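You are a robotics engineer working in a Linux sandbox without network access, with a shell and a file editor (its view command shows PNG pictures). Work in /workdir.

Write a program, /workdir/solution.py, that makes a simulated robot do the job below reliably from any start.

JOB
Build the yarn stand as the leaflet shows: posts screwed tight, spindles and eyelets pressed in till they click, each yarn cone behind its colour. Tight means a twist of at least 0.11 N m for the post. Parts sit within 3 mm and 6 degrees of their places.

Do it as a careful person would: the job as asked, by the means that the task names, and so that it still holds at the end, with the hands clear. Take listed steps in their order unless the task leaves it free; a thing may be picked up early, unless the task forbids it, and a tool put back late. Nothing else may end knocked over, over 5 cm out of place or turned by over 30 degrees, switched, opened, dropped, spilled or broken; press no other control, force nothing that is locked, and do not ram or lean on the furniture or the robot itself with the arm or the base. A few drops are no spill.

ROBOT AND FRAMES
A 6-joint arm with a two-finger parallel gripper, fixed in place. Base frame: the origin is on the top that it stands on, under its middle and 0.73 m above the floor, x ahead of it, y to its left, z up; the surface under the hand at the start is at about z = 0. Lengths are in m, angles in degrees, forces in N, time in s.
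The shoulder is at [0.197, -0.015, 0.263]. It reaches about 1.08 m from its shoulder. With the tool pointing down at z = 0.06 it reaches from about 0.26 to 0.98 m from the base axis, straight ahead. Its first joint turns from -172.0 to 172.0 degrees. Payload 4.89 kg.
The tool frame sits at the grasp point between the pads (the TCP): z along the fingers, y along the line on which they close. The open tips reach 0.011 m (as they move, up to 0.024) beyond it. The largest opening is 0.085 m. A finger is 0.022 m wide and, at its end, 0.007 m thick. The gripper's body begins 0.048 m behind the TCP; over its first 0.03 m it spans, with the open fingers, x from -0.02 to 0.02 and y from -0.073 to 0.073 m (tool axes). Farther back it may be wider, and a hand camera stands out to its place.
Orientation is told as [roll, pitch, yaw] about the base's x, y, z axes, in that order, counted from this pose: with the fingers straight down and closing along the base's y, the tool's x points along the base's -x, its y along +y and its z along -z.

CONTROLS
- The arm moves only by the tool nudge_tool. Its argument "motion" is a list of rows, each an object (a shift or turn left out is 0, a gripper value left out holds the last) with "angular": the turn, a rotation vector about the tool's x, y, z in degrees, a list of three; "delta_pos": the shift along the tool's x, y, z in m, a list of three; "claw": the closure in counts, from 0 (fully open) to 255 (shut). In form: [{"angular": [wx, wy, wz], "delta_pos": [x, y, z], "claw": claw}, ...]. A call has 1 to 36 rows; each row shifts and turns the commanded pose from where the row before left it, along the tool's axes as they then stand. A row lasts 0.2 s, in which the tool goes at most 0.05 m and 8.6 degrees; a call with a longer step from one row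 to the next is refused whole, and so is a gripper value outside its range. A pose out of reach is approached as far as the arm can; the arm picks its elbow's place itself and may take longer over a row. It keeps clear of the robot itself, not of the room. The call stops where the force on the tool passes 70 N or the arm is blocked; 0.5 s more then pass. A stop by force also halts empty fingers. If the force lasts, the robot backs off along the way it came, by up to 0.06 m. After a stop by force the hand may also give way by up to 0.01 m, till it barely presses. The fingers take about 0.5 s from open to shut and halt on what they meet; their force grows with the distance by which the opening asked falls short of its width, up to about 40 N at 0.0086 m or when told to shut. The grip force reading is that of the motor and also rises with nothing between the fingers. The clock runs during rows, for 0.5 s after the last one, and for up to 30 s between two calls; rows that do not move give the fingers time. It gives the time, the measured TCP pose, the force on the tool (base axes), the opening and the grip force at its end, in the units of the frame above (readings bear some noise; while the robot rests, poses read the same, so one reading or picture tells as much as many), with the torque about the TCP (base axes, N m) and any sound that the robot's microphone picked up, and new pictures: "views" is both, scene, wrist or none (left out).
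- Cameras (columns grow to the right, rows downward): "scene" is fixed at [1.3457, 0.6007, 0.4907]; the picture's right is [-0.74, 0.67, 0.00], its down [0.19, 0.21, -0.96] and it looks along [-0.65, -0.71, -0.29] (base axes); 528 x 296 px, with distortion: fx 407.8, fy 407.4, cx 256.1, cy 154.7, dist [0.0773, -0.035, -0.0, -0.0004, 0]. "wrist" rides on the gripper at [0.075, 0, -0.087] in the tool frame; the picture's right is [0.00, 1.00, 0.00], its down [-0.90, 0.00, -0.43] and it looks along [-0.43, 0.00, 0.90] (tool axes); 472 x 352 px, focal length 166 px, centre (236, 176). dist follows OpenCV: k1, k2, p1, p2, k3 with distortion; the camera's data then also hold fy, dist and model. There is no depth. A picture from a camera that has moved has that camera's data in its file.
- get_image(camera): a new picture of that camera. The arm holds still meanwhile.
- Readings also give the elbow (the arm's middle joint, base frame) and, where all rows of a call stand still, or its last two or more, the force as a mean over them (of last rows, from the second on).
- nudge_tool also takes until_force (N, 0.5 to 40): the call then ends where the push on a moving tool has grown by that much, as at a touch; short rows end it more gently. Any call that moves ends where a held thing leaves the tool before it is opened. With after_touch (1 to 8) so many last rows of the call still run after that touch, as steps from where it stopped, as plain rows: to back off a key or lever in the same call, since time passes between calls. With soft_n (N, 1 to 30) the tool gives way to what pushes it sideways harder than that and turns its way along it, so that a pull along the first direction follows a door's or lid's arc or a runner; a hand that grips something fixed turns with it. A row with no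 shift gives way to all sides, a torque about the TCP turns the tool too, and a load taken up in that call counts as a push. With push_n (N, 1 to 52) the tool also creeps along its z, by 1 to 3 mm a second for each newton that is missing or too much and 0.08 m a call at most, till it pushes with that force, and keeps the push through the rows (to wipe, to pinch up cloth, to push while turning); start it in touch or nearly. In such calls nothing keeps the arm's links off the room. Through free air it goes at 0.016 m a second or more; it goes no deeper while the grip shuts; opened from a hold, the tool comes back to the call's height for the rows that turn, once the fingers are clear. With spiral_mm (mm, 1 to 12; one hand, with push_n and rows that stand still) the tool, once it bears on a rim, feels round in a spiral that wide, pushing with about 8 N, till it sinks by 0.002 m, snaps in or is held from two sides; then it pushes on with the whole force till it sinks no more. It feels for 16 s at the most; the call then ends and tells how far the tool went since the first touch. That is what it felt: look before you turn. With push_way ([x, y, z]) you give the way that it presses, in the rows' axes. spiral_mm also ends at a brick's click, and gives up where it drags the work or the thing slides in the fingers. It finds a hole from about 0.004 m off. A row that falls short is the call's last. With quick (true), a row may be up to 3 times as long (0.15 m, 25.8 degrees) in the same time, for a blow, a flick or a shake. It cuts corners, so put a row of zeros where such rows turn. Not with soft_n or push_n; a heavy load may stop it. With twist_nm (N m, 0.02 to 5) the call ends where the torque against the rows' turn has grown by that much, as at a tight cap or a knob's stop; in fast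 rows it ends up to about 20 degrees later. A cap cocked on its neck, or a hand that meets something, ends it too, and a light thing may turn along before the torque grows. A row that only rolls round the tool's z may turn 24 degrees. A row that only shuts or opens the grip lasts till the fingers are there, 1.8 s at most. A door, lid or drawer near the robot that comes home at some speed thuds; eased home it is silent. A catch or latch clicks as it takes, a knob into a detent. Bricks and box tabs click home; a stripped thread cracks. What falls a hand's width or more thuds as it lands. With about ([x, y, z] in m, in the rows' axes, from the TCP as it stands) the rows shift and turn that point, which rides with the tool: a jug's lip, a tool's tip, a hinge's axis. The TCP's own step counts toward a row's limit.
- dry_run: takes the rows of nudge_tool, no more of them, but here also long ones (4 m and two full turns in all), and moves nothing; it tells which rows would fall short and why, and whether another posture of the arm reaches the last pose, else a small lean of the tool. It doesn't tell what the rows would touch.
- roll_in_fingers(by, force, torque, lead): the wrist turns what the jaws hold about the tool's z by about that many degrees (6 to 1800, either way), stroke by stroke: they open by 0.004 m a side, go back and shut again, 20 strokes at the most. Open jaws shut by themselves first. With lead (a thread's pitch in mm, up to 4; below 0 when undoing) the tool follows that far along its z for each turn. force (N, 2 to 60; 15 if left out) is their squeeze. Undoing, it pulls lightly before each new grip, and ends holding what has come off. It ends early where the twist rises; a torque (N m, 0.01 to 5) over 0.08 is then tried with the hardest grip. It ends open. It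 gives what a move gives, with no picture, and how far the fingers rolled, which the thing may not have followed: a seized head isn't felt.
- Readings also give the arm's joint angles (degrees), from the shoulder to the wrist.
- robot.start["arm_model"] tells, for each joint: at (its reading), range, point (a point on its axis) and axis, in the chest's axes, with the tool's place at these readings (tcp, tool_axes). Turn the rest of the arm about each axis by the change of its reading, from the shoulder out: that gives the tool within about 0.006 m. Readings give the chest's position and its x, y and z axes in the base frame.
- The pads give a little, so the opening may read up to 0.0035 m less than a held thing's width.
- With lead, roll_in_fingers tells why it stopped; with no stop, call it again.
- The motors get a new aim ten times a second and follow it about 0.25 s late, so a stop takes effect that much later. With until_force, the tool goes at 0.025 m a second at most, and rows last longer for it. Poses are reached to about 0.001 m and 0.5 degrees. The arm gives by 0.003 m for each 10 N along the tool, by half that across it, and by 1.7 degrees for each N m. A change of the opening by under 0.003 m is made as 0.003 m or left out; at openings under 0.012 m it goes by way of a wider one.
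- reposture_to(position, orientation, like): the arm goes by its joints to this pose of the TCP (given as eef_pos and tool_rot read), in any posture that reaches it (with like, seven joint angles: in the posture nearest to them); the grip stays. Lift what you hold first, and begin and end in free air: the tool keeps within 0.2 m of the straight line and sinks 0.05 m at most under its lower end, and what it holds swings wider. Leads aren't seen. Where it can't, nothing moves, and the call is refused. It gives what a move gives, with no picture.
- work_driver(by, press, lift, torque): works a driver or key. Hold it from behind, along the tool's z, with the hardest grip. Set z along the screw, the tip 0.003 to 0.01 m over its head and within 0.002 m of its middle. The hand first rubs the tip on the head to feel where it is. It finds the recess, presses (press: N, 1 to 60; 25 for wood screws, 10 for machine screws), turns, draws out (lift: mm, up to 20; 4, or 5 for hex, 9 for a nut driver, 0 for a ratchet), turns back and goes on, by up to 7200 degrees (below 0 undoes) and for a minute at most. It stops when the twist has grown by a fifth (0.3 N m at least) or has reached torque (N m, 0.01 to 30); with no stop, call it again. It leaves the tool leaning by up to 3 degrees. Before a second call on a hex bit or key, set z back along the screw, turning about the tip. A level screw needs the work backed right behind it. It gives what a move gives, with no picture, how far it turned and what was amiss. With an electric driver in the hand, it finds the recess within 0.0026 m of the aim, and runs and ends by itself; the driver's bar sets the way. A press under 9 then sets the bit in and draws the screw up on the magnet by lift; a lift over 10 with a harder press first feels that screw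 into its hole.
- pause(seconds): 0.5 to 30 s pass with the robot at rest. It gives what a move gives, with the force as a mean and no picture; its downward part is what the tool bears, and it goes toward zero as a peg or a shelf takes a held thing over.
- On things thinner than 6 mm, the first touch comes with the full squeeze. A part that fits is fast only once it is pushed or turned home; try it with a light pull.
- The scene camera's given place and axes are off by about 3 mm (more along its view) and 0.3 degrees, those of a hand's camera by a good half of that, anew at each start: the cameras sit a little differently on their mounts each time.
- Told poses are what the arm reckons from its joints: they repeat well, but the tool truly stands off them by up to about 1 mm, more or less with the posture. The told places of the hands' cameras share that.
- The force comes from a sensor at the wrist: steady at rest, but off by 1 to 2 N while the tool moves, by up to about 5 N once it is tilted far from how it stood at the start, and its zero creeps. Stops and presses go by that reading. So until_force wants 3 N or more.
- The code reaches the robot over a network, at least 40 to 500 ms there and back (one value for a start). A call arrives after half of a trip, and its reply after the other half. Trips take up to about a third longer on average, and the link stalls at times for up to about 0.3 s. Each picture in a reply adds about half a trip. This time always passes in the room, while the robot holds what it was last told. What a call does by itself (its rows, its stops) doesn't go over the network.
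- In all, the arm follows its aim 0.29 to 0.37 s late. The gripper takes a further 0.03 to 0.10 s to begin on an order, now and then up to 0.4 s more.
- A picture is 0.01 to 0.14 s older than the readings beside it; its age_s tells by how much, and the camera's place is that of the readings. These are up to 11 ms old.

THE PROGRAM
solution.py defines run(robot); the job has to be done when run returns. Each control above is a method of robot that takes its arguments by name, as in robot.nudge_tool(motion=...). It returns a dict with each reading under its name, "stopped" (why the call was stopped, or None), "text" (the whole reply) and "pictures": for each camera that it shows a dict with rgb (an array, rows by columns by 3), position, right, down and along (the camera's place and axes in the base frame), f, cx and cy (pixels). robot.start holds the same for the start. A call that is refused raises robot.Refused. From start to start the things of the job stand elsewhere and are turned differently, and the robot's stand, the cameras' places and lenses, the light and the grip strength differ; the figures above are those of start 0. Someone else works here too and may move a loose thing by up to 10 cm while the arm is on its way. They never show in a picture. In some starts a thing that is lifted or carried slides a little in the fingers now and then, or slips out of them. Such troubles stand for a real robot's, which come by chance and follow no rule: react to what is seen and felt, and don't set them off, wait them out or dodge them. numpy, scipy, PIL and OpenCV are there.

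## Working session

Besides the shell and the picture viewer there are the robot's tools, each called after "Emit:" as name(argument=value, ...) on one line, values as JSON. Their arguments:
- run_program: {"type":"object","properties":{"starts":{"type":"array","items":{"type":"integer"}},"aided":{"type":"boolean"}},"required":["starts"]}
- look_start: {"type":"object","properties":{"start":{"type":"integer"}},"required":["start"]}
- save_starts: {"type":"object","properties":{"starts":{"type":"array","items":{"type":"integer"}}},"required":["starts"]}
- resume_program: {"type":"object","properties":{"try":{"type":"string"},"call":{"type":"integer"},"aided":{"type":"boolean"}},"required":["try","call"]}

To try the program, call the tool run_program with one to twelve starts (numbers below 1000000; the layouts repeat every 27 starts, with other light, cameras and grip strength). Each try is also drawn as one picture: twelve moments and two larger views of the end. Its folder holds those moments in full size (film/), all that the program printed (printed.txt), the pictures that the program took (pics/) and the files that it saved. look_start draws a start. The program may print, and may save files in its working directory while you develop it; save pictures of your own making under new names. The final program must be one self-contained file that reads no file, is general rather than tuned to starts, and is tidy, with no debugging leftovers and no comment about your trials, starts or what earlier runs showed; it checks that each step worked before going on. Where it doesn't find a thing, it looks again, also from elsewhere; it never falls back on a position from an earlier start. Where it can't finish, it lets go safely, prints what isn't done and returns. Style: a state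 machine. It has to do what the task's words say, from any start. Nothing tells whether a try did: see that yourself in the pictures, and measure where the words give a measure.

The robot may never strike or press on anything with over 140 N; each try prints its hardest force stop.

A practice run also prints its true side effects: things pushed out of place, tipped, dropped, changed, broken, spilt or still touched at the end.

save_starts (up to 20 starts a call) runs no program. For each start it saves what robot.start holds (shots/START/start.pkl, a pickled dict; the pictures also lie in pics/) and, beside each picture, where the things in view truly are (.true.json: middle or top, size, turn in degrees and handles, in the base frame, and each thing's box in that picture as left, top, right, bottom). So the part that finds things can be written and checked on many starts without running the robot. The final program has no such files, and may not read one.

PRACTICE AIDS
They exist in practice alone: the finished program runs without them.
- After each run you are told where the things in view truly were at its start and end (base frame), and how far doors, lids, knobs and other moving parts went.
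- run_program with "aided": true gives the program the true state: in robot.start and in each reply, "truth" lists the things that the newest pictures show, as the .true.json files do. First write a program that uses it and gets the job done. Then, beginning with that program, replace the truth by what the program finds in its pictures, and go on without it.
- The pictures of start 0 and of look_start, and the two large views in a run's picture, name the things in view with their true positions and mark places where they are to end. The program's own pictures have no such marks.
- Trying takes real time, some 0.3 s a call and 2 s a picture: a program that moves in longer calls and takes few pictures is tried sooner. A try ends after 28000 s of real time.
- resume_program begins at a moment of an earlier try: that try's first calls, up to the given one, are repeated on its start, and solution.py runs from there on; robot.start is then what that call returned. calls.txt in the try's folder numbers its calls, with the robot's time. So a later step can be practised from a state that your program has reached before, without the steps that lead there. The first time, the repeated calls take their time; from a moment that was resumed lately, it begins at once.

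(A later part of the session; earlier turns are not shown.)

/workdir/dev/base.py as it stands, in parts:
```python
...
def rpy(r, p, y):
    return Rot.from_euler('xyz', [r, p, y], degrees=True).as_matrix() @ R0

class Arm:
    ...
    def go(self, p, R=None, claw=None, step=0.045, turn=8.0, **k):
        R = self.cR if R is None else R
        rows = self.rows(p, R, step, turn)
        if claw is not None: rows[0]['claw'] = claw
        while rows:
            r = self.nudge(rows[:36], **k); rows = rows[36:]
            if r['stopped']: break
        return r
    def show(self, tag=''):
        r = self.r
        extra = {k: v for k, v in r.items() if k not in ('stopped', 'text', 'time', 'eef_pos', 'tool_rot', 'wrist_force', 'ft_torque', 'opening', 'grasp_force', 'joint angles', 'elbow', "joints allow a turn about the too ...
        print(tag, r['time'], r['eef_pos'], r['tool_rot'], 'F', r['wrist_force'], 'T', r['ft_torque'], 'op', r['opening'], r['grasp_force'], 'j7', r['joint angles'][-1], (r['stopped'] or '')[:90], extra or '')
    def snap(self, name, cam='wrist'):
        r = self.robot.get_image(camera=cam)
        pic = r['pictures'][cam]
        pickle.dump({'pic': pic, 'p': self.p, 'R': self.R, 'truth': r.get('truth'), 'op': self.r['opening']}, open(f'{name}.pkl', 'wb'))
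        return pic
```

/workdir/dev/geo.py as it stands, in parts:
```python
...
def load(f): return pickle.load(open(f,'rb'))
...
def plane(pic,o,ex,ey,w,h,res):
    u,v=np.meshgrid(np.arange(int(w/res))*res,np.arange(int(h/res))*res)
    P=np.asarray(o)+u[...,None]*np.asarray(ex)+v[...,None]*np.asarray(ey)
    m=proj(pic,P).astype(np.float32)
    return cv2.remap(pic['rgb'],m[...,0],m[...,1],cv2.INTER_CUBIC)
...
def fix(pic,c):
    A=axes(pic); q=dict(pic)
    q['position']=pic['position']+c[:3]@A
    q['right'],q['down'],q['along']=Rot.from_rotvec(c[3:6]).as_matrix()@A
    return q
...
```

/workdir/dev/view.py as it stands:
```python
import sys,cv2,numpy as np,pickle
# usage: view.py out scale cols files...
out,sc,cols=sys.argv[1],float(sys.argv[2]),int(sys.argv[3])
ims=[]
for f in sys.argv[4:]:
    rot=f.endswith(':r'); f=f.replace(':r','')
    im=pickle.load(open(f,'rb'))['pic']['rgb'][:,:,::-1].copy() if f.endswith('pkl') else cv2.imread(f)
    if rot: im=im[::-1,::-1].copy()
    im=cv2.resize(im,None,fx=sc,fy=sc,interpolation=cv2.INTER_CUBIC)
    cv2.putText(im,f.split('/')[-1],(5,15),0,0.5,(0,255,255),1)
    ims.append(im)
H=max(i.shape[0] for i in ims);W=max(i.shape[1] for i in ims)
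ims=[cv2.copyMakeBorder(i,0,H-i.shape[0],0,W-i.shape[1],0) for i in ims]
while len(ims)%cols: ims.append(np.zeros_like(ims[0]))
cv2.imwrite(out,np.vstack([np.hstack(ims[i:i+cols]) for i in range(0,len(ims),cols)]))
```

View /workdir/dev/v.png

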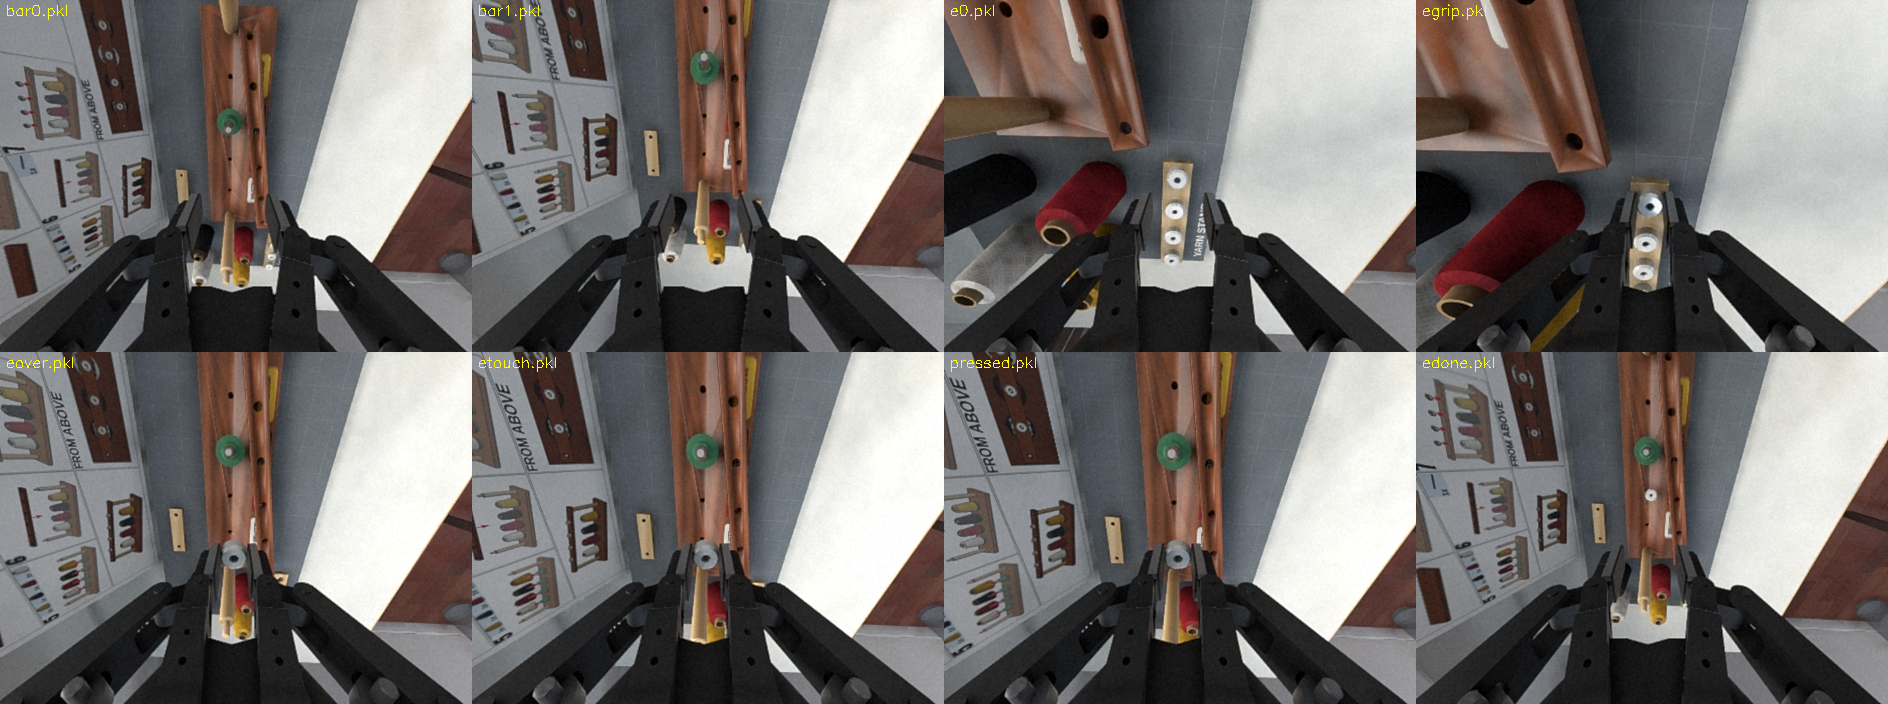

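View /workdir/dev/v2.png

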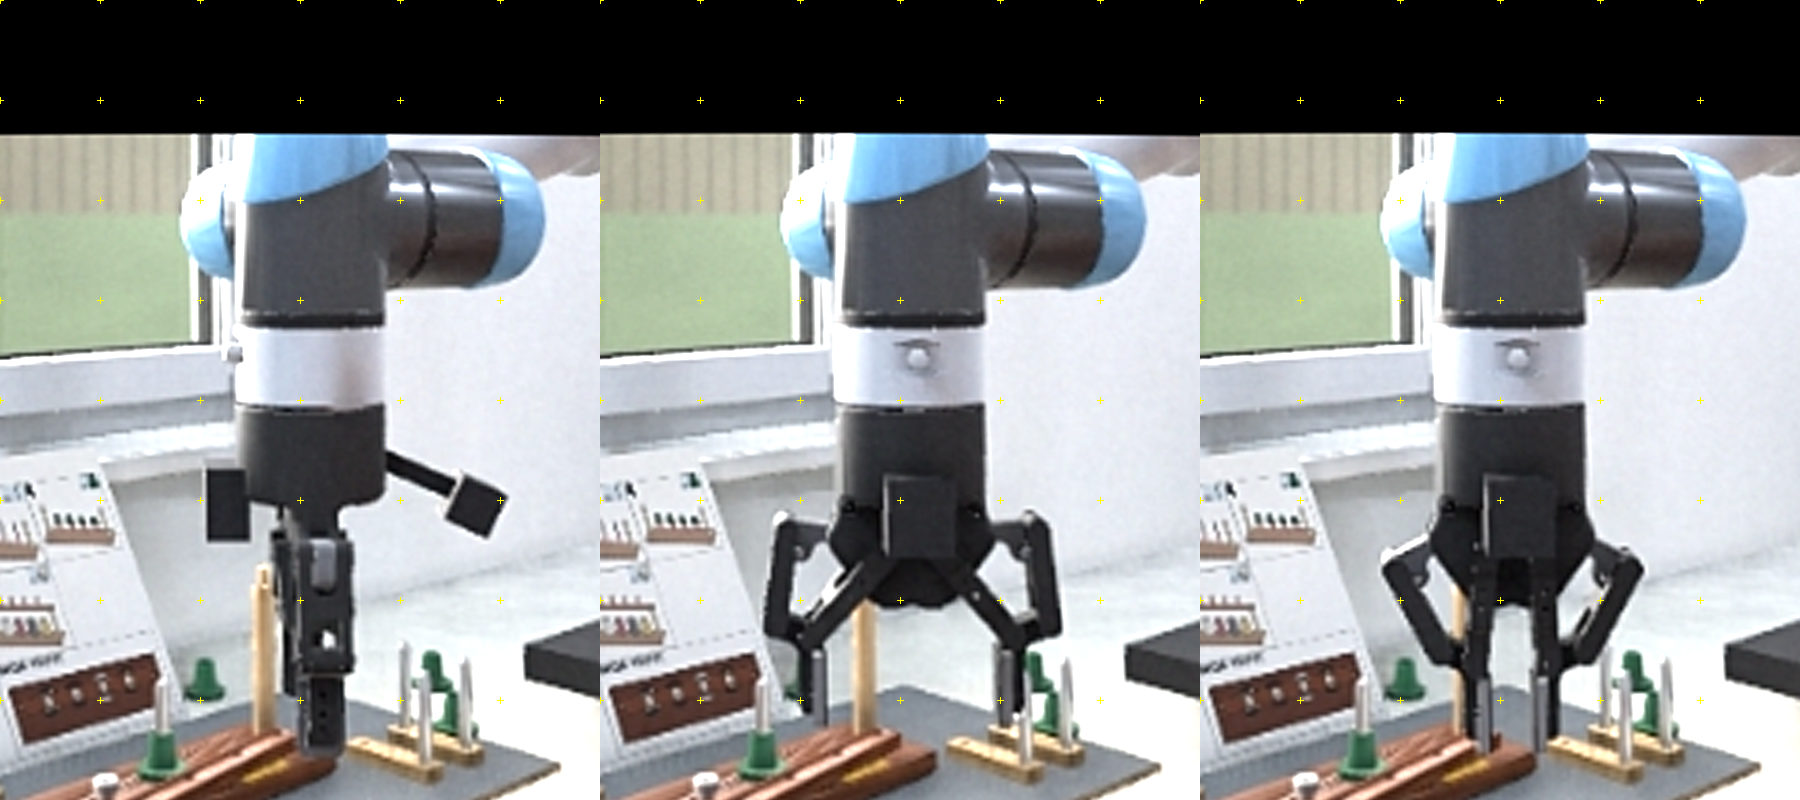

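```bash
cd /workdir
cat > dev/e10.py <<'E'
def run(robot):
    a = Arm(robot)
    T = robot.start['truth']
    posts = sorted([t for t in T if t['name'] == 'post'], key=lambda t: t['centre'][0])
    yaw = (posts[0]['yaw'] + 360) % 360 - 180
    Rk = Rot.from_euler('z', yaw, degrees=True).as_matrix()
    o = np.array(posts[0]['centre']) - Rk @ [0.085, -0.11, 0.095]
    pickle.dump({'o': o, 'yaw': yaw, 'truth': T}, open('kit.pkl', 'wb'))
    def at(u, v, z, y, name=None, rmax=0.87):
        p = o + Rk @ [u, v, z]
        d = p[:2] - [0.06, 0]; r = np.linalg.norm(d)
        p[:2] = [0.06, 0] + d * np.clip(r, 0.32, rmax) / r
        a.go(p, rpy(0, 0, yaw + y))
        if a.r['stopped']: a.show('STOP')
        if name: a.snap(name)
    a.go([a.p[0], a.p[1], 0.40])
    a.go([0.52, -0.15, 0.45], rpy(0, 0, 0)); a.snap('high')
    at(0, 0.0, 0.34, -90, 'c0')
    at(0.25, 0.0, 0.25, -90, 'right')
    at(0, 0.03, 0.23, 0, 'c1')
    at(0, 0.03, 0.23, -90)
    at(0, 0.03, 0.23, -180, 'c2')
    at(-0.02, 0.02, 0.12, -180, 'c3')
    at(-0.02, 0.02, 0.12, -90, 'c4')
    at(-0.02, 0.02, 0.12, 0, 'c5')
    at(-0.02, 0.02, 0.12, 90, 'c6')
    at(-0.02, 0.02, 0.23, 0)
    at(0.12, -0.16, 0.25, -90, 'post0')
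    at(0.085, -0.11, 0.22, -90, 'post1')
    at(0.29, -0.06, 0.22, -90, 'cone0', 0.89)
    at(0.29, 0.04, 0.14, -90, 'cone1', 0.9)
    at(0.27, 0.117, 0.14, 0, None, 0.9)
    at(0.27, 0.117, 0.08, 0, 'eye', 0.9)
    at(0.27, 0.117, 0.25, 0, None, 0.87)
    at(-0.27, 0.03, 0.30, -90, 'left')
    at(-0.27, -0.16, 0.30, -90, 'left2')
    at(-0.24, 0.035, 0.15, -90, 'sp0')
    at(-0.30, 0.0, 0.15, -135, 'sp1')
    a.snap('scene', 'scene')
E
cat dev/base.py dev/e10.py > solution.py
```

```text
(no output)
```

Emit:
run_program(starts=[1,4,5,6,9,17,18,20], aided=true)

```text
start 1: the program ran to its end; ended at 59 s after 42 calls; force stops 0; side effects: none; picture: runs/013_start1/film.png
truly, at the start (base frame, m): cone holder middle [0.398, -0.115, 0.027], turned 112.0 degrees; yarn cone middle [0.965, -0.342, 0.051], turned -180.0 degrees; cone holder middle [0.227, -0.378, 0.019], turned -134.0 degrees; yarn cone middle [0.88, -0.242, 0.051], turned -180.0 degrees; cone holder middle [0.312, -0.532, 0.019], turned 88.0 degrees; yarn cone middle [0.88, -0.342, 0.051], turned -180.0 degrees; cone holder middle [0.33, -0.328, 0.027], turned -109.0 degrees; yarn cone middle [0.965, -0.242, 0.051], turned -180.0 degrees; guide bar middle [0.635, -0.157, 0.015], turned -180.0 degrees; post middle [0.79, -0.387, 0.095], turned -180.0 degrees; post middle [0.72, -0.387, 0.095], turned -180.0 degrees; cone spindle middle [0.395, -0.172, 0.057], turned -180.0 degrees; cone spindle middle [0.395, -0.242, 0.057], turned -180.0 degrees; cone spindle middle [0.335, -0.172, 0.057], turned -180.0 degrees; cone spindle middle [0.335, -0.242, 0.057], turned -180.0 degrees; eyelet middle [0.985, -0.16, 0.02], turned -180.0 degrees
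truly, at the end (base frame, m): cone holder middle [0.398, -0.115, 0.027], turned 112.0 degrees; yarn cone middle [0.965, -0.342, 0.051], turned -180.0 degrees; cone holder middle [0.227, -0.378, 0.019], turned -134.0 degrees; yarn cone middle [0.88, -0.242, 0.051], turned -180.0 degrees; cone holder middle [0.312, -0.532, 0.019], turned 88.0 degrees; yarn cone middle [0.88, -0.342, 0.051], turned -180.0 degrees; cone holder middle [0.33, -0.328, 0.027], turned -109.0 degrees; yarn cone middle [0.965, -0.242, 0.051], turned -180.0 degrees; guide bar middle [0.635, -0.157, 0.015], turned -180.0 degrees; post middle [0.79, -0.387, 0.095], turned -180.0 degrees; post middle [0.72, -0.387, 0.095], turned -180.0 degrees; cone spindle middle [0.395, -0.172, 0.057], turned -180.0 degrees; cone spindle middle [0.395, -0.242, 0.057], turned -180.0 degrees; cone spindle middle [0.335, -0.172, 0.057], turned -180.0 degrees; cone spindle middle [0.335, -0.242, 0.057], turned -180.0 degrees; eyelet middle [0.985, -0.16, 0.02], turned -180.0 degrees

start 4: the program ran to its end; ended at 59 s after 42 calls; force stops 0; side effects: none; picture: runs/013_start4/film.png
truly, at the start (base frame, m): cone holder middle [0.492, -0.135, 0.024], turned -81.0 degrees; yarn cone middle [0.723, -0.712, 0.051], turned 135.0 degrees; cone holder middle [0.145, -0.45, 0.019], turned -161.0 degrees; yarn cone middle [0.734, -0.581, 0.051], turned 135.0 degrees; cone holder middle [0.346, -0.395, 0.027], turned -63.0 degrees; yarn cone middle [0.663, -0.652, 0.051], turned 135.0 degrees; cone holder middle [0.303, -0.162, 0.027], turned -11.0 degrees; yarn cone middle [0.794, -0.641, 0.051], turned 135.0 degrees; guide bar middle [0.633, -0.342, 0.015], turned 133.0 degrees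; post middle [0.568, -0.62, 0.095], turned 135.0 degrees; post middle [0.518, -0.571, 0.095], turned 135.0 degrees; cone spindle middle [0.441, -0.189, 0.057], turned 135.0 degrees; cone spindle middle [0.391, -0.238, 0.057], turned 135.0 degrees; cone spindle middle [0.398, -0.146, 0.057], turned 135.0 degrees; cone spindle middle [0.349, -0.196, 0.057], turned 135.0 degrees; eyelet middle [0.866, -0.598, 0.02], turned 135.0 degrees
truly, at the end (base frame, m): cone holder middle [0.492, -0.135, 0.024], turned -81.0 degrees; yarn cone middle [0.723, -0.712, 0.051], turned 135.0 degrees; cone holder middle [0.145, -0.45, 0.019], turned -161.0 degrees; yarn cone middle [0.734, -0.581, 0.051], turned 135.0 degrees; cone holder middle [0.346, -0.395, 0.027], turned -63.0 degrees; yarn cone middle [0.663, -0.652, 0.051], turned 135.0 degrees; cone holder middle [0.303, -0.162, 0.027], turned -11.0 degrees; yarn cone middle [0.794, -0.641, 0.051], turned 135.0 degrees; guide bar middle [0.633, -0.342, 0.015], turned 133.0 degrees; post middle [0.568, -0.62, 0.095], turned 135.0 degrees; post middle [0.518, -0.571, 0.095], turned 135.0 degrees; cone spindle middle [0.441, -0.189, 0.057], turned 135.0 degrees; cone spindle middle [0.391, -0.238, 0.057], turned 135.0 degrees; cone spindle middle [0.398, -0.146, 0.057], turned 135.0 degrees; cone spindle middle [0.349, -0.196, 0.057], turned 135.0 degrees; eyelet middle [0.866, -0.598, 0.02], turned 135.0 degrees

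start 5: the program ran to its end; ended at 61 s after 42 calls; force stops 0; side effects: none; picture: runs/013_start5/film.png
truly, at the start (base frame, m): cone holder middle [0.29, -0.268, 0.027], turned 78.0 degrees; yarn cone middle [0.965, -0.392, 0.051], turned -180.0 degrees; cone holder middle [0.215, -0.525, 0.019], turned -48.0 degrees; yarn cone middle [0.88, -0.292, 0.051], turned -180.0 degrees; cone holder middle [0.297, -0.543, 0.019], turned 51.0 degrees; yarn cone middle [0.88, -0.392, 0.051], turned -180.0 degrees; cone holder middle [0.314, -0.403, 0.027], turned 111.0 degrees; yarn cone middle [0.965, -0.292, 0.051], turned -180.0 degrees; guide bar middle [0.8, -0.133, 0.012], turned -171.0 degrees; post middle [0.79, -0.437, 0.095], turned -180.0 degrees; post middle [0.72, -0.437, 0.095], turned -180.0 degrees; cone spindle middle [0.395, -0.222, 0.057], turned -180.0 degrees; cone spindle middle [0.395, -0.292, 0.057], turned -180.0 degrees; cone spindle middle [0.335, -0.222, 0.057], turned -180.0 degrees; cone spindle middle [0.335, -0.292, 0.057], turned -180.0 degrees; eyelet middle [0.985, -0.21, 0.02], turned -180.0 degrees
truly, at the end (base frame, m): cone holder middle [0.29, -0.268, 0.027], turned 78.0 degrees; yarn cone middle [0.965, -0.392, 0.051], turned -180.0 degrees; cone holder middle [0.215, -0.525, 0.019], turned -48.0 degrees; yarn cone middle [0.88, -0.292, 0.051], turned -180.0 degrees; cone holder middle [0.297, -0.543, 0.019], turned 51.0 degrees; yarn cone middle [0.88, -0.392, 0.051], turned -180.0 degrees; cone holder middle [0.314, -0.403, 0.027], turned 111.0 degrees; yarn cone middle [0.965, -0.292, 0.051], turned -180.0 degrees; guide bar middle [0.8, -0.133, 0.012], turned -171.0 degrees; post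 middle [0.79, -0.437, 0.095], turned -180.0 degrees; post middle [0.72, -0.437, 0.095], turned -180.0 degrees; cone spindle middle [0.395, -0.222, 0.057], turned -180.0 degrees; cone spindle middle [0.395, -0.292, 0.057], turned -180.0 degrees; cone spindle middle [0.335, -0.222, 0.057], turned -180.0 degrees; cone spindle middle [0.335, -0.292, 0.057], turned -180.0 degrees; eyelet middle [0.985, -0.21, 0.02], turned -180.0 degrees

start 6: the program ran to its end; ended at 78 s after 42 calls; force stops 0; side effects: none; picture: runs/013_start6/film.png
truly, at the start (base frame, m): cone holder middle [0.452, -0.429, 0.027], turned 125.0 degrees; yarn cone middle [0.915, -0.392, 0.051], turned 180.0 degrees; cone holder middle [0.4, -0.155, 0.026], turned 6.0 degrees; yarn cone middle [0.83, -0.292, 0.051], turned 180.0 degrees; cone holder middle [0.168, -0.396, 0.019], turned -16.0 degrees; yarn cone middle [0.83, -0.392, 0.051], turned 180.0 degrees; cone holder middle [0.224, -0.281, 0.027], turned 21.0 degrees; yarn cone middle [0.915, -0.292, 0.051], turned 180.0 degrees; guide bar middle [0.706, -0.153, 0.012], turned 0.0 degrees; post middle [0.74, -0.437, 0.095], turned 180.0 degrees; post middle [0.67, -0.437, 0.095], turned 180.0 degrees; cone spindle middle [0.345, -0.222, 0.057], turned 180.0 degrees; cone spindle middle [0.345, -0.292, 0.057], turned 180.0 degrees; cone spindle middle [0.285, -0.222, 0.057], turned 180.0 degrees; cone spindle middle [0.285, -0.292, 0.057], turned 180.0 degrees; eyelet middle [0.935, -0.21, 0.02], turned 180.0 degrees
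truly, at the end (base frame, m): cone holder middle [0.452, -0.429, 0.027], turned 125.0 degrees; yarn cone middle [0.915, -0.392, 0.051], turned 180.0 degrees; cone holder middle [0.4, -0.155, 0.026], turned 6.0 degrees; yarn cone middle [0.83, -0.292, 0.051], turned 180.0 degrees; cone holder middle [0.168, -0.396, 0.019], turned -16.0 degrees; yarn cone middle [0.83, -0.392, 0.051], turned 180.0 degrees; cone holder middle [0.224, -0.281, 0.027], turned 21.0 degrees; yarn cone middle [0.915, -0.292, 0.051], turned 180.0 degrees; guide bar middle [0.706, -0.153, 0.012], turned 0.0 degrees; post middle [0.74, -0.437, 0.095], turned 180.0 degrees; post middle [0.67, -0.437, 0.095], turned 180.0 degrees; cone spindle middle [0.345, -0.222, 0.057], turned 180.0 degrees; cone spindle middle [0.345, -0.292, 0.057], turned 180.0 degrees; cone spindle middle [0.285, -0.222, 0.057], turned 180.0 degrees; cone spindle middle [0.285, -0.292, 0.057], turned 180.0 degrees; eyelet middle [0.935, -0.21, 0.02], turned 180.0 degrees

start 9: the program ran to its end; ended at 59 s after 42 calls; force stops 0; side effects: none; picture: runs/013_start9/film.png
truly, at the start (base frame, m): cone holder middle [0.286, -0.381, 0.027], turned -164.0 degrees; yarn cone middle [0.865, -0.342, 0.051], turned -180.0 degrees; cone holder middle [0.102, -0.246, 0.019], turned 67.0 degrees; yarn cone middle [0.78, -0.242, 0.051], turned -180.0 degrees; cone holder middle [0.564, -0.406, 0.027], turned 6.0 degrees; yarn cone middle [0.78, -0.342, 0.051], turned -180.0 degrees; cone holder middle [0.24, -0.491, 0.019], turned -97.0 degrees; yarn cone middle [0.865, -0.242, 0.051], turned -180.0 degrees; guide bar middle [0.513, -0.143, 0.015], turned -12.0 degrees; post middle [0.69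, -0.387, 0.095], turned -180.0 degrees; post middle [0.62, -0.387, 0.095], turned -180.0 degrees; cone spindle middle [0.295, -0.172, 0.057], turned -180.0 degrees; cone spindle middle [0.295, -0.242, 0.057], turned -180.0 degrees; cone spindle middle [0.235, -0.172, 0.057], turned -180.0 degrees; cone spindle middle [0.235, -0.242, 0.057], turned -180.0 degrees; eyelet middle [0.885, -0.16, 0.02], turned -180.0 degrees
truly, at the end (base frame, m): cone holder middle [0.286, -0.381, 0.027], turned -164.0 degrees; yarn cone middle [0.865, -0.342, 0.051], turned -180.0 degrees; cone holder middle [0.102, -0.246, 0.019], turned 67.0 degrees; yarn cone middle [0.78, -0.242, 0.051], turned -180.0 degrees; cone holder middle [0.564, -0.406, 0.027], turned 6.0 degrees; yarn cone middle [0.78, -0.342, 0.051], turned -180.0 degrees; cone holder middle [0.24, -0.491, 0.019], turned -97.0 degrees; yarn cone middle [0.865, -0.242, 0.051], turned -180.0 degrees; guide bar middle [0.513, -0.143, 0.015], turned -12.0 degrees; post middle [0.69, -0.387, 0.095], turned -180.0 degrees; post middle [0.62, -0.387, 0.095], turned -180.0 degrees; cone spindle middle [0.295, -0.172, 0.057], turned -180.0 degrees; cone spindle middle [0.295, -0.242, 0.057], turned -180.0 degrees; cone spindle middle [0.235, -0.172, 0.057], turned -180.0 degrees; cone spindle middle [0.235, -0.242, 0.057], turned -180.0 degrees; eyelet middle [0.885, -0.16, 0.02], turned -180.0 degrees

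start 17: the program ran to its end; ended at 68 s after 42 calls; force stops 0; side effects: none; picture: runs/013_start17/film.png
truly, at the start (base frame, m): cone holder middle [0.665, 0.03, 0.027], turned 125.0 degrees; yarn cone middle [0.853, 0.299, 0.051], turned -135.0 degrees; cone holder middle [0.274, -0.129, 0.023], turned 106.0 degrees; yarn cone middle [0.723, 0.31, 0.051], turned -135.0 degrees; cone holder middle [0.578, -0.292, 0.019], turned 42.0 degrees; yarn cone middle [0.793, 0.239, 0.051], turned -135.0 degrees; cone holder middle [0.357, -0.321, 0.019], turned 80.0 degrees; yarn cone middle [0.783, 0.37, 0.051], turned -135.0 degrees; guide bar middle [0.289, 0.171, 0.007], turned -153.0 degrees; post middle [0.762, 0.144, 0.095], turned -135.0 degrees; post middle [0.712, 0.094, 0.095], turned -135.0 degrees; cone spindle middle [0.33, 0.016, 0.057], turned -135.0 degrees; cone spindle middle [0.38, -0.033, 0.057], turned -135.0 degrees; cone spindle middle [0.288, -0.026, 0.057], turned -135.0 degrees; cone spindle middle [0.337, -0.076, 0.057], turned -135.0 degrees; eyelet middle [0.739, 0.442, 0.02], turned -135.0 degrees
truly, at the end (base frame, m): cone holder middle [0.665, 0.03, 0.027], turned 125.0 degrees; yarn cone middle [0.853, 0.299, 0.051], turned -135.0 degrees; cone holder middle [0.274, -0.129, 0.023], turned 106.0 degrees; yarn cone middle [0.723, 0.31, 0.051], turned -135.0 degrees; cone holder middle [0.578, -0.292, 0.019], turned 42.0 degrees; yarn cone middle [0.793, 0.239, 0.051], turned -135.0 degrees; cone holder middle [0.357, -0.321, 0.019], turned 80.0 degrees; yarn cone middle [0.783, 0.37, 0.051], turned -135.0 degrees; guide bar middle [0.289, 0.171, 0.007], turned -153.0 degrees; post middle [0.762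, 0.144, 0.095], turned -135.0 degrees; post middle [0.712, 0.094, 0.095], turned -135.0 degrees; cone spindle middle [0.33, 0.016, 0.057], turned -135.0 degrees; cone spindle middle [0.38, -0.033, 0.057], turned -135.0 degrees; cone spindle middle [0.288, -0.026, 0.057], turned -135.0 degrees; cone spindle middle [0.337, -0.076, 0.057], turned -135.0 degrees; eyelet middle [0.739, 0.442, 0.02], turned -135.0 degrees

start 18: the program ran to its end; ended at 62 s after 42 calls; force stops 0; side effects: none; picture: runs/013_start18/film.png
truly, at the start (base frame, m): cone holder middle [0.481, -0.411, 0.027], turned -167.0 degrees; yarn cone middle [0.965, -0.392, 0.051], turned -180.0 degrees; cone holder middle [0.478, -0.082, 0.019], turned -5.0 degrees; yarn cone middle [0.88, -0.292, 0.051], turned -180.0 degrees; cone holder middle [0.383, -0.35, 0.027], turned -128.0 degrees; yarn cone middle [0.88, -0.392, 0.051], turned -180.0 degrees; cone holder middle [0.277, -0.304, 0.027], turned 157.0 degrees; yarn cone middle [0.965, -0.292, 0.051], turned -180.0 degrees; guide bar middle [0.635, -0.207, 0.015], turned -180.0 degrees; post middle [0.79, -0.437, 0.095], turned -180.0 degrees; post middle [0.72, -0.437, 0.095], turned -180.0 degrees; cone spindle middle [0.395, -0.222, 0.057], turned -180.0 degrees; cone spindle middle [0.395, -0.292, 0.057], turned -180.0 degrees; cone spindle middle [0.335, -0.222, 0.057], turned -180.0 degrees; cone spindle middle [0.335, -0.292, 0.057], turned -180.0 degrees; eyelet middle [0.985, -0.21, 0.02], turned -180.0 degrees
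truly, at the end (base frame, m): cone holder middle [0.481, -0.411, 0.027], turned -167.0 degrees; yarn cone middle [0.965, -0.392, 0.051], turned -180.0 degrees; cone holder middle [0.478, -0.082, 0.019], turned -5.0 degrees; yarn cone middle [0.88, -0.292, 0.051], turned -180.0 degrees; cone holder middle [0.383, -0.35, 0.027], turned -128.0 degrees; yarn cone middle [0.88, -0.392, 0.051], turned -180.0 degrees; cone holder middle [0.277, -0.304, 0.027], turned 157.0 degrees; yarn cone middle [0.965, -0.292, 0.051], turned -180.0 degrees; guide bar middle [0.635, -0.207, 0.015], turned -180.0 degrees; post middle [0.79, -0.437, 0.095], turned -180.0 degrees; post middle [0.72, -0.437, 0.095], turned -180.0 degrees; cone spindle middle [0.395, -0.222, 0.057], turned -180.0 degrees; cone spindle middle [0.395, -0.292, 0.057], turned -180.0 degrees; cone spindle middle [0.335, -0.222, 0.057], turned -180.0 degrees; cone spindle middle [0.335, -0.292, 0.057], turned -180.0 degrees; eyelet middle [0.985, -0.21, 0.02], turned -180.0 degrees

start 20: the program ran to its end; ended at 60 s after 42 calls; force stops 0; side effects: none; picture: runs/013_start20/film.png
truly, at the start (base frame, m): cone holder middle [0.276, -0.619, 0.019], turned 48.0 degrees; yarn cone middle [0.915, -0.392, 0.051], turned -180.0 degrees; cone holder middle [0.2, -0.345, 0.023], turned 105.0 degrees; yarn cone middle [0.83, -0.292, 0.051], turned -180.0 degrees; cone holder middle [0.279, -0.439, 0.027], turned -170.0 degrees; yarn cone middle [0.83, -0.392, 0.051], turned -180.0 degrees; cone holder middle [0.475, -0.455, 0.027], turned -89.0 degrees; yarn cone middle [0.915, -0.292, 0.051], turned -180.0 degrees; guide bar middle [0.585, -0.207, 0.015], turned -180.0 degrees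; post middle [0.74, -0.437, 0.095], turned -180.0 degrees; post middle [0.67, -0.437, 0.095], turned -180.0 degrees; cone spindle middle [0.345, -0.222, 0.057], turned -180.0 degrees; cone spindle middle [0.345, -0.292, 0.057], turned -180.0 degrees; cone spindle middle [0.285, -0.222, 0.057], turned -180.0 degrees; cone spindle middle [0.285, -0.292, 0.057], turned -180.0 degrees; eyelet middle [0.935, -0.21, 0.02], turned -180.0 degrees
truly, at the end (base frame, m): cone holder middle [0.276, -0.619, 0.019], turned 48.0 degrees; yarn cone middle [0.915, -0.392, 0.051], turned -180.0 degrees; cone holder middle [0.2, -0.345, 0.023], turned 105.0 degrees; yarn cone middle [0.83, -0.292, 0.051], turned -180.0 degrees; cone holder middle [0.279, -0.439, 0.027], turned -170.0 degrees; yarn cone middle [0.83, -0.392, 0.051], turned -180.0 degrees; cone holder middle [0.475, -0.455, 0.027], turned -89.0 degrees; yarn cone middle [0.915, -0.292, 0.051], turned -180.0 degrees; guide bar middle [0.585, -0.207, 0.015], turned -180.0 degrees; post middle [0.74, -0.437, 0.095], turned -180.0 degrees; post middle [0.67, -0.437, 0.095], turned -180.0 degrees; cone spindle middle [0.345, -0.222, 0.057], turned -180.0 degrees; cone spindle middle [0.345, -0.292, 0.057], turned -180.0 degrees; cone spindle middle [0.285, -0.222, 0.057], turned -180.0 degrees; cone spindle middle [0.285, -0.292, 0.057], turned -180.0 degrees; eyelet middle [0.935, -0.21, 0.02], turned -180.0 degrees
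```

```bash
cd /workdir; ls -ld --time-style=full-iso runs/* | tail -9
```

```text
drwxr-xr-x 4 agent agent 4096 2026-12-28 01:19:54.545542627 +0000 runs/012_start0
drwxr-xr-x 4 agent agent 4096 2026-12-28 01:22:33.165548425 +0000 runs/013_start1
drwxr-xr-x 4 agent agent 4096 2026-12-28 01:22:52.941549148 +0000 runs/013_start17
drwxr-xr-x 4 agent agent 4096 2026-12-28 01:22:36.557548549 +0000 runs/013_start18
drwxr-xr-x 4 agent agent 4096 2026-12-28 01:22:37.021548566 +0000 runs/013_start20
drwxr-xr-x 4 agent agent 4096 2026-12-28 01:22:48.661548991 +0000 runs/013_start4
drwxr-xr-x 4 agent agent 4096 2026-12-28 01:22:35.081548495 +0000 runs/013_start5
drwxr-xr-x 4 agent agent 4096 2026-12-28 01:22:57.437549312 +0000 runs/013_start6
drwxr-xr-x 4 agent agent 4096 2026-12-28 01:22:48.077548970 +0000 runs/013_start9
```

```bash
cd /workdir
python3 dev/view.py dev/v.png 1.0 4 runs/013_start{1,4,5,6,9,17,18,20}/high.pkl runs/013_start{1,4,5,6,9,17,18,20}/left.pkl
```

```text
(no output)
```

View /workdir/dev/v.png

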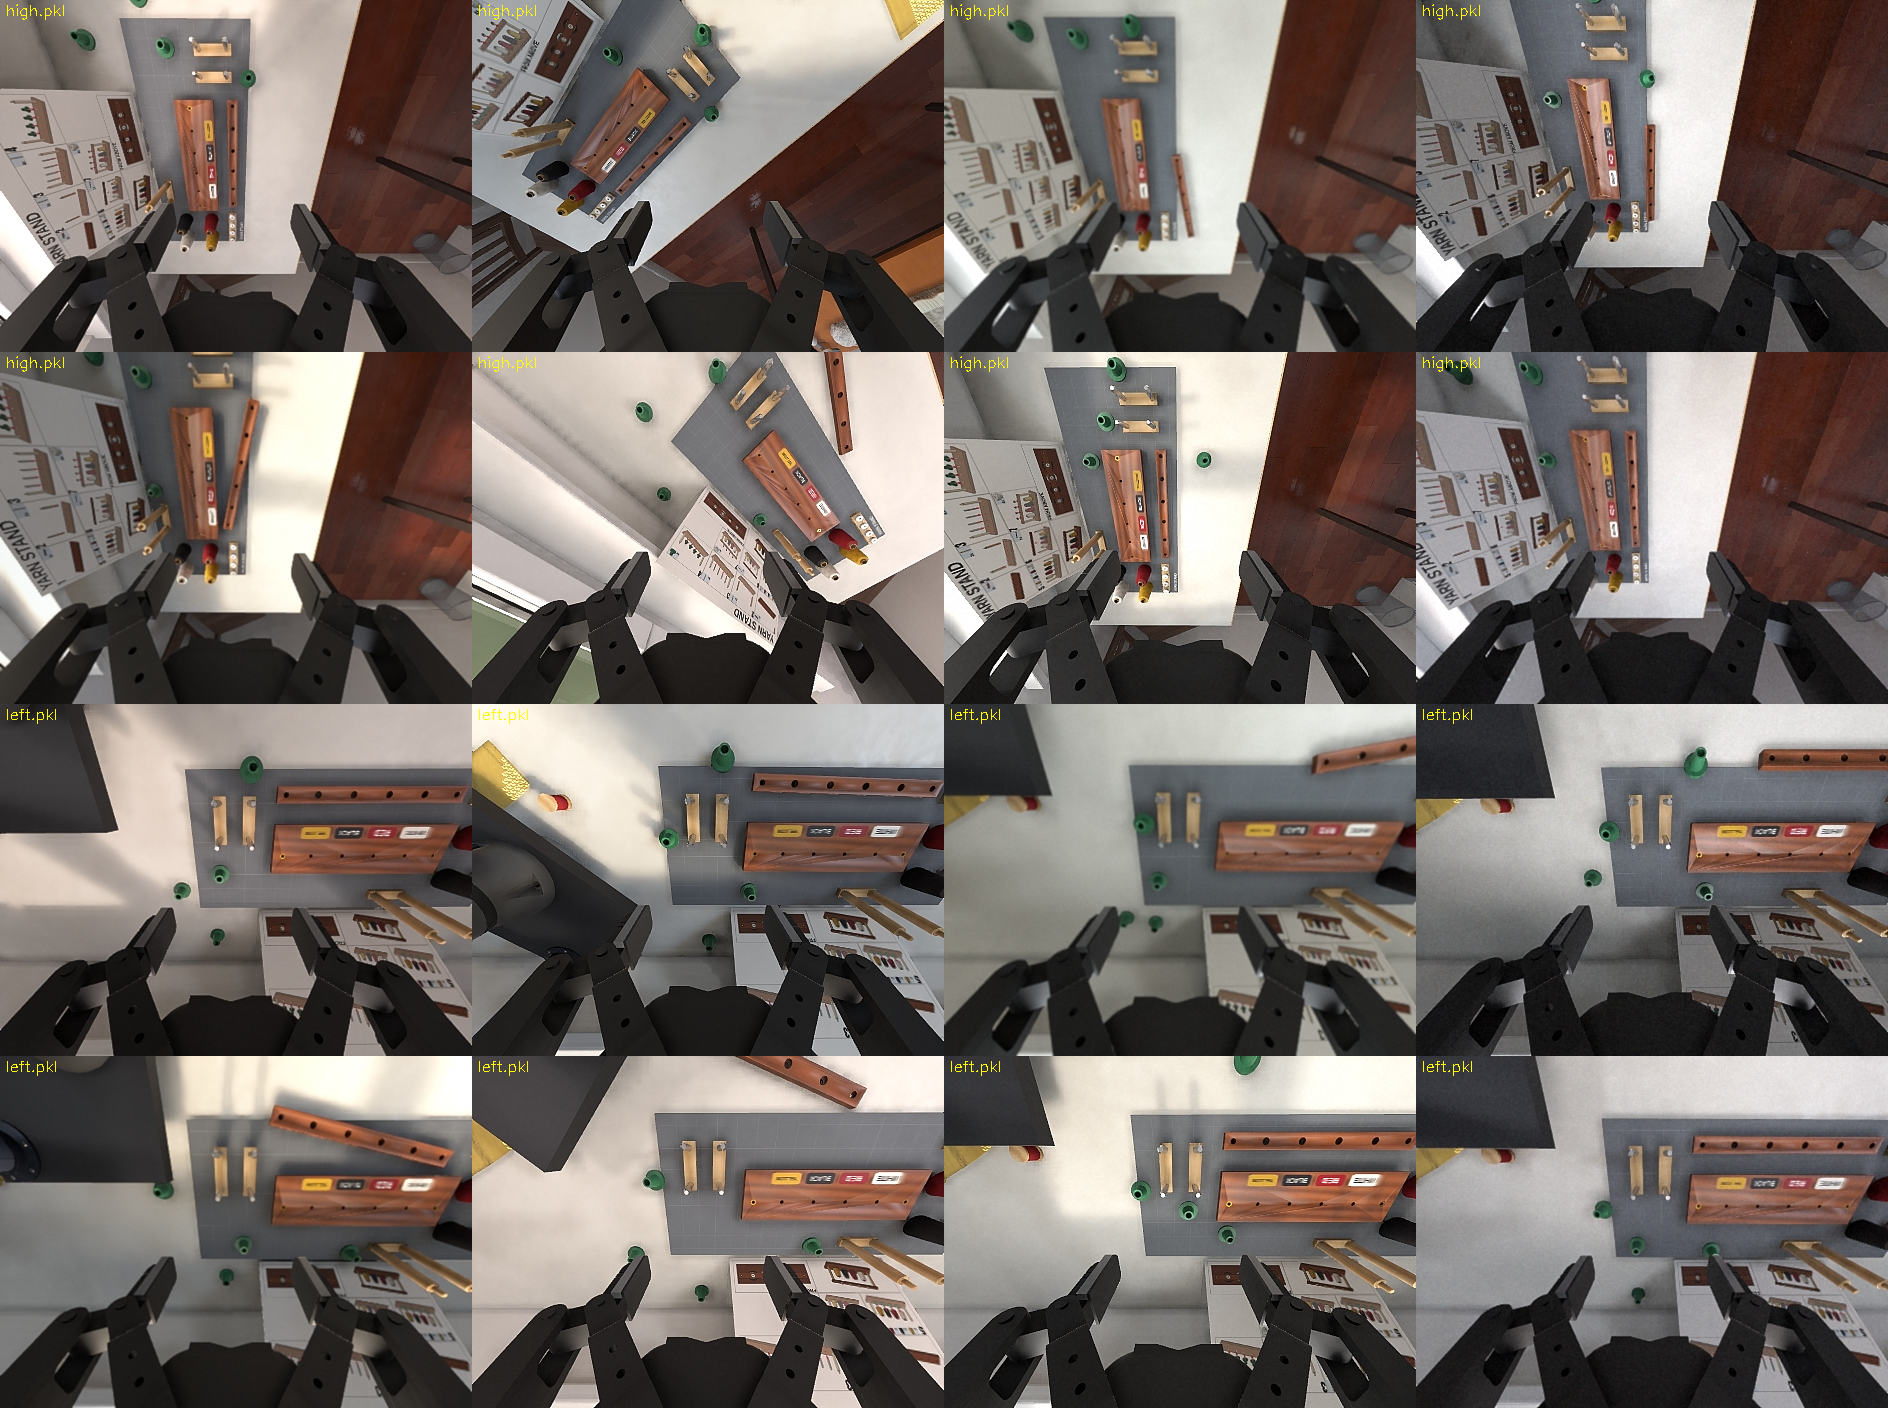

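```bash
cd /workdir; cat > /tmp/t.py <<'E'
import sys; sys.path.insert(0,'dev')
from geo import *
c=np.load('dev/cal0.npy')
L=lambda n,R='runs/008_start0/': fix(load(R+n+'.pkl')['pic'],c)
res=0.00025
def prof(g,o,name):
    d=np.abs(np.gradient(cv2.GaussianBlur(g,(0,0),2),axis=0)).sum(-1)
    pk=[i for i in range(8,len(d)-8) if d[i]==d[i-8:i+9].max() and d[i]>0.2*d.max()]
    print(name,[round(o+i*res,4) for i in pk])
for n in ('lo0','lo2','lo4'):
    im=plane(L(n),[0.5406-0.21,-0.3294-0.06,0.03],[1,0,0],[0,1,0],0.42,0.15,res).astype(np.float32)
    v=lambda y:int((y+0.06)/res); u=lambda x:int((x+0.21)/res)
    prof(im[v(0.034):v(0.038)].mean(0),-0.21,n+' along labels')
    for x in (-0.125,-0.055,0.015,0.085,-0.16): prof(im[:,u(x-0.003):u(x+0.003)].mean(1),-0.06,f'  across {x}')
ims=[plane(L('lo2'),[0.5406+0.21,-0.3294-0.06,0.03],[-1,0,0],[0,1,0],0.42,0.15,res)[:,:,::-1]]
for n in ('lo0','lo2'):
    im=plane(L(n),[0.535-0.21,-0.207-0.03,0.022],[1,0,0],[0,1,0],0.42,0.06,res).astype(np.float32)
    prof(im[int(0.028/res):int(0.032/res)].mean(0),-0.21,n+' along bar')
    prof(im[:,int(0.205/res):int(0.215/res)].mean(1),-0.03,n+' across bar')
ims.append(im[:,::-1,::-1].astype(np.uint8))
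cv2.imwrite('dev/v.png',cv2.resize(np.vstack(ims),None,fx=0.6,fy=0.6))
ims=[]
for s in (1,4,5,9,17,18):
    p=load(f'runs/013_start{s}/left.pkl')['pic']
    im=cv2.convertScaleAbs(plane(p,[-0.1,0.1,0.1],[1,0,0],[0,-1,0],0.4,0.4,0.0016)[:,:,::-1],alpha=1.5)
    for x in np.arange(0,0.4,0.1):
        for y in np.arange(0,0.4,0.1): cv2.drawMarker(im,(int(x/0.0016),int(y/0.0016)),(0,255,255),0,7)
    ims.append(im)
cv2.imwrite('dev/v2.png',np.hstack(ims))
E
python3 /tmp/t.py
```

```text
lo0 along labels [0.1908]
  across -0.125 [0.0, 0.0385, 0.0465, 0.0535, 0.0622, 0.0673]
  across -0.055 [-0.0422, -0.0225, -0.0197, -0.0135, -0.0065, 0.0, 0.039, 0.046, 0.0548, 0.062, 0.0673]
  across 0.015 [-0.0427, -0.0112, -0.0082, 0.0025, 0.0388, 0.0617, 0.067]
  across 0.085 [-0.0425, 0.038, 0.0452, 0.0548, 0.0622, 0.0668]
  across -0.16 [-0.0577, -0.043, -0.0377, -0.0342, -0.0238, 0.0048, 0.0255, 0.0333, 0.0405, 0.0478, 0.0565, 0.0668, 0.0695, 0.0768, 0.082, 0.085]
lo2 along labels [0.1923, 0.1965]
  across -0.125 [-0.0257, 0.0008, 0.004, 0.0385, 0.0467, 0.0533, 0.0622, 0.067]
  across -0.055 [-0.0427, -0.0232, -0.0202, -0.0137, -0.006, -0.0002, 0.0385, 0.0457, 0.0548, 0.0617, 0.067]
  across 0.015 [-0.043, -0.009, 0.0013, 0.0385, 0.0617, 0.0668]
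  across 0.085 [-0.0437, 0.0378, 0.0467, 0.0505, 0.0545, 0.0622, 0.0668]
  across -0.16 [-0.0427, -0.038, -0.0318, -0.0232, -0.0145, 0.0003, 0.0045, 0.0323, 0.0348, 0.0673]
lo4 along labels [0.1827, 0.192]
  across -0.125 [-0.053, -0.0425, 0.0395, 0.0593, 0.0635]
  across -0.055 [-0.0447, 0.0403, 0.047, 0.056, 0.063, 0.0675, 0.0875]
  across 0.015 [-0.0532, -0.0427, -0.0082, 0.0048, 0.0245, 0.0398, 0.0633, 0.0683, 0.0877]
  across 0.085 [-0.0422, 0.0395, 0.0462, 0.0548, 0.064]
  across -0.16 [-0.0532, -0.047, -0.0425, -0.0005, 0.0048, 0.008, 0.0122, 0.0255, 0.0343, 0.041, 0.067, 0.084]
lo0 along bar [-0.1835, -0.1712, -0.1615, -0.1102, -0.0977, -0.0405, -0.028, 0.0293, 0.0415, 0.099, 0.1115, 0.1583]
lo0 across bar [-0.0155]
lo2 along bar [-0.184, -0.1717, -0.1618, -0.1102, -0.0975, -0.0402, -0.0277, 0.0298, 0.0425, 0.1, 0.1125, 0.1588]
lo2 across bar [-0.0152, 0.0273]
```

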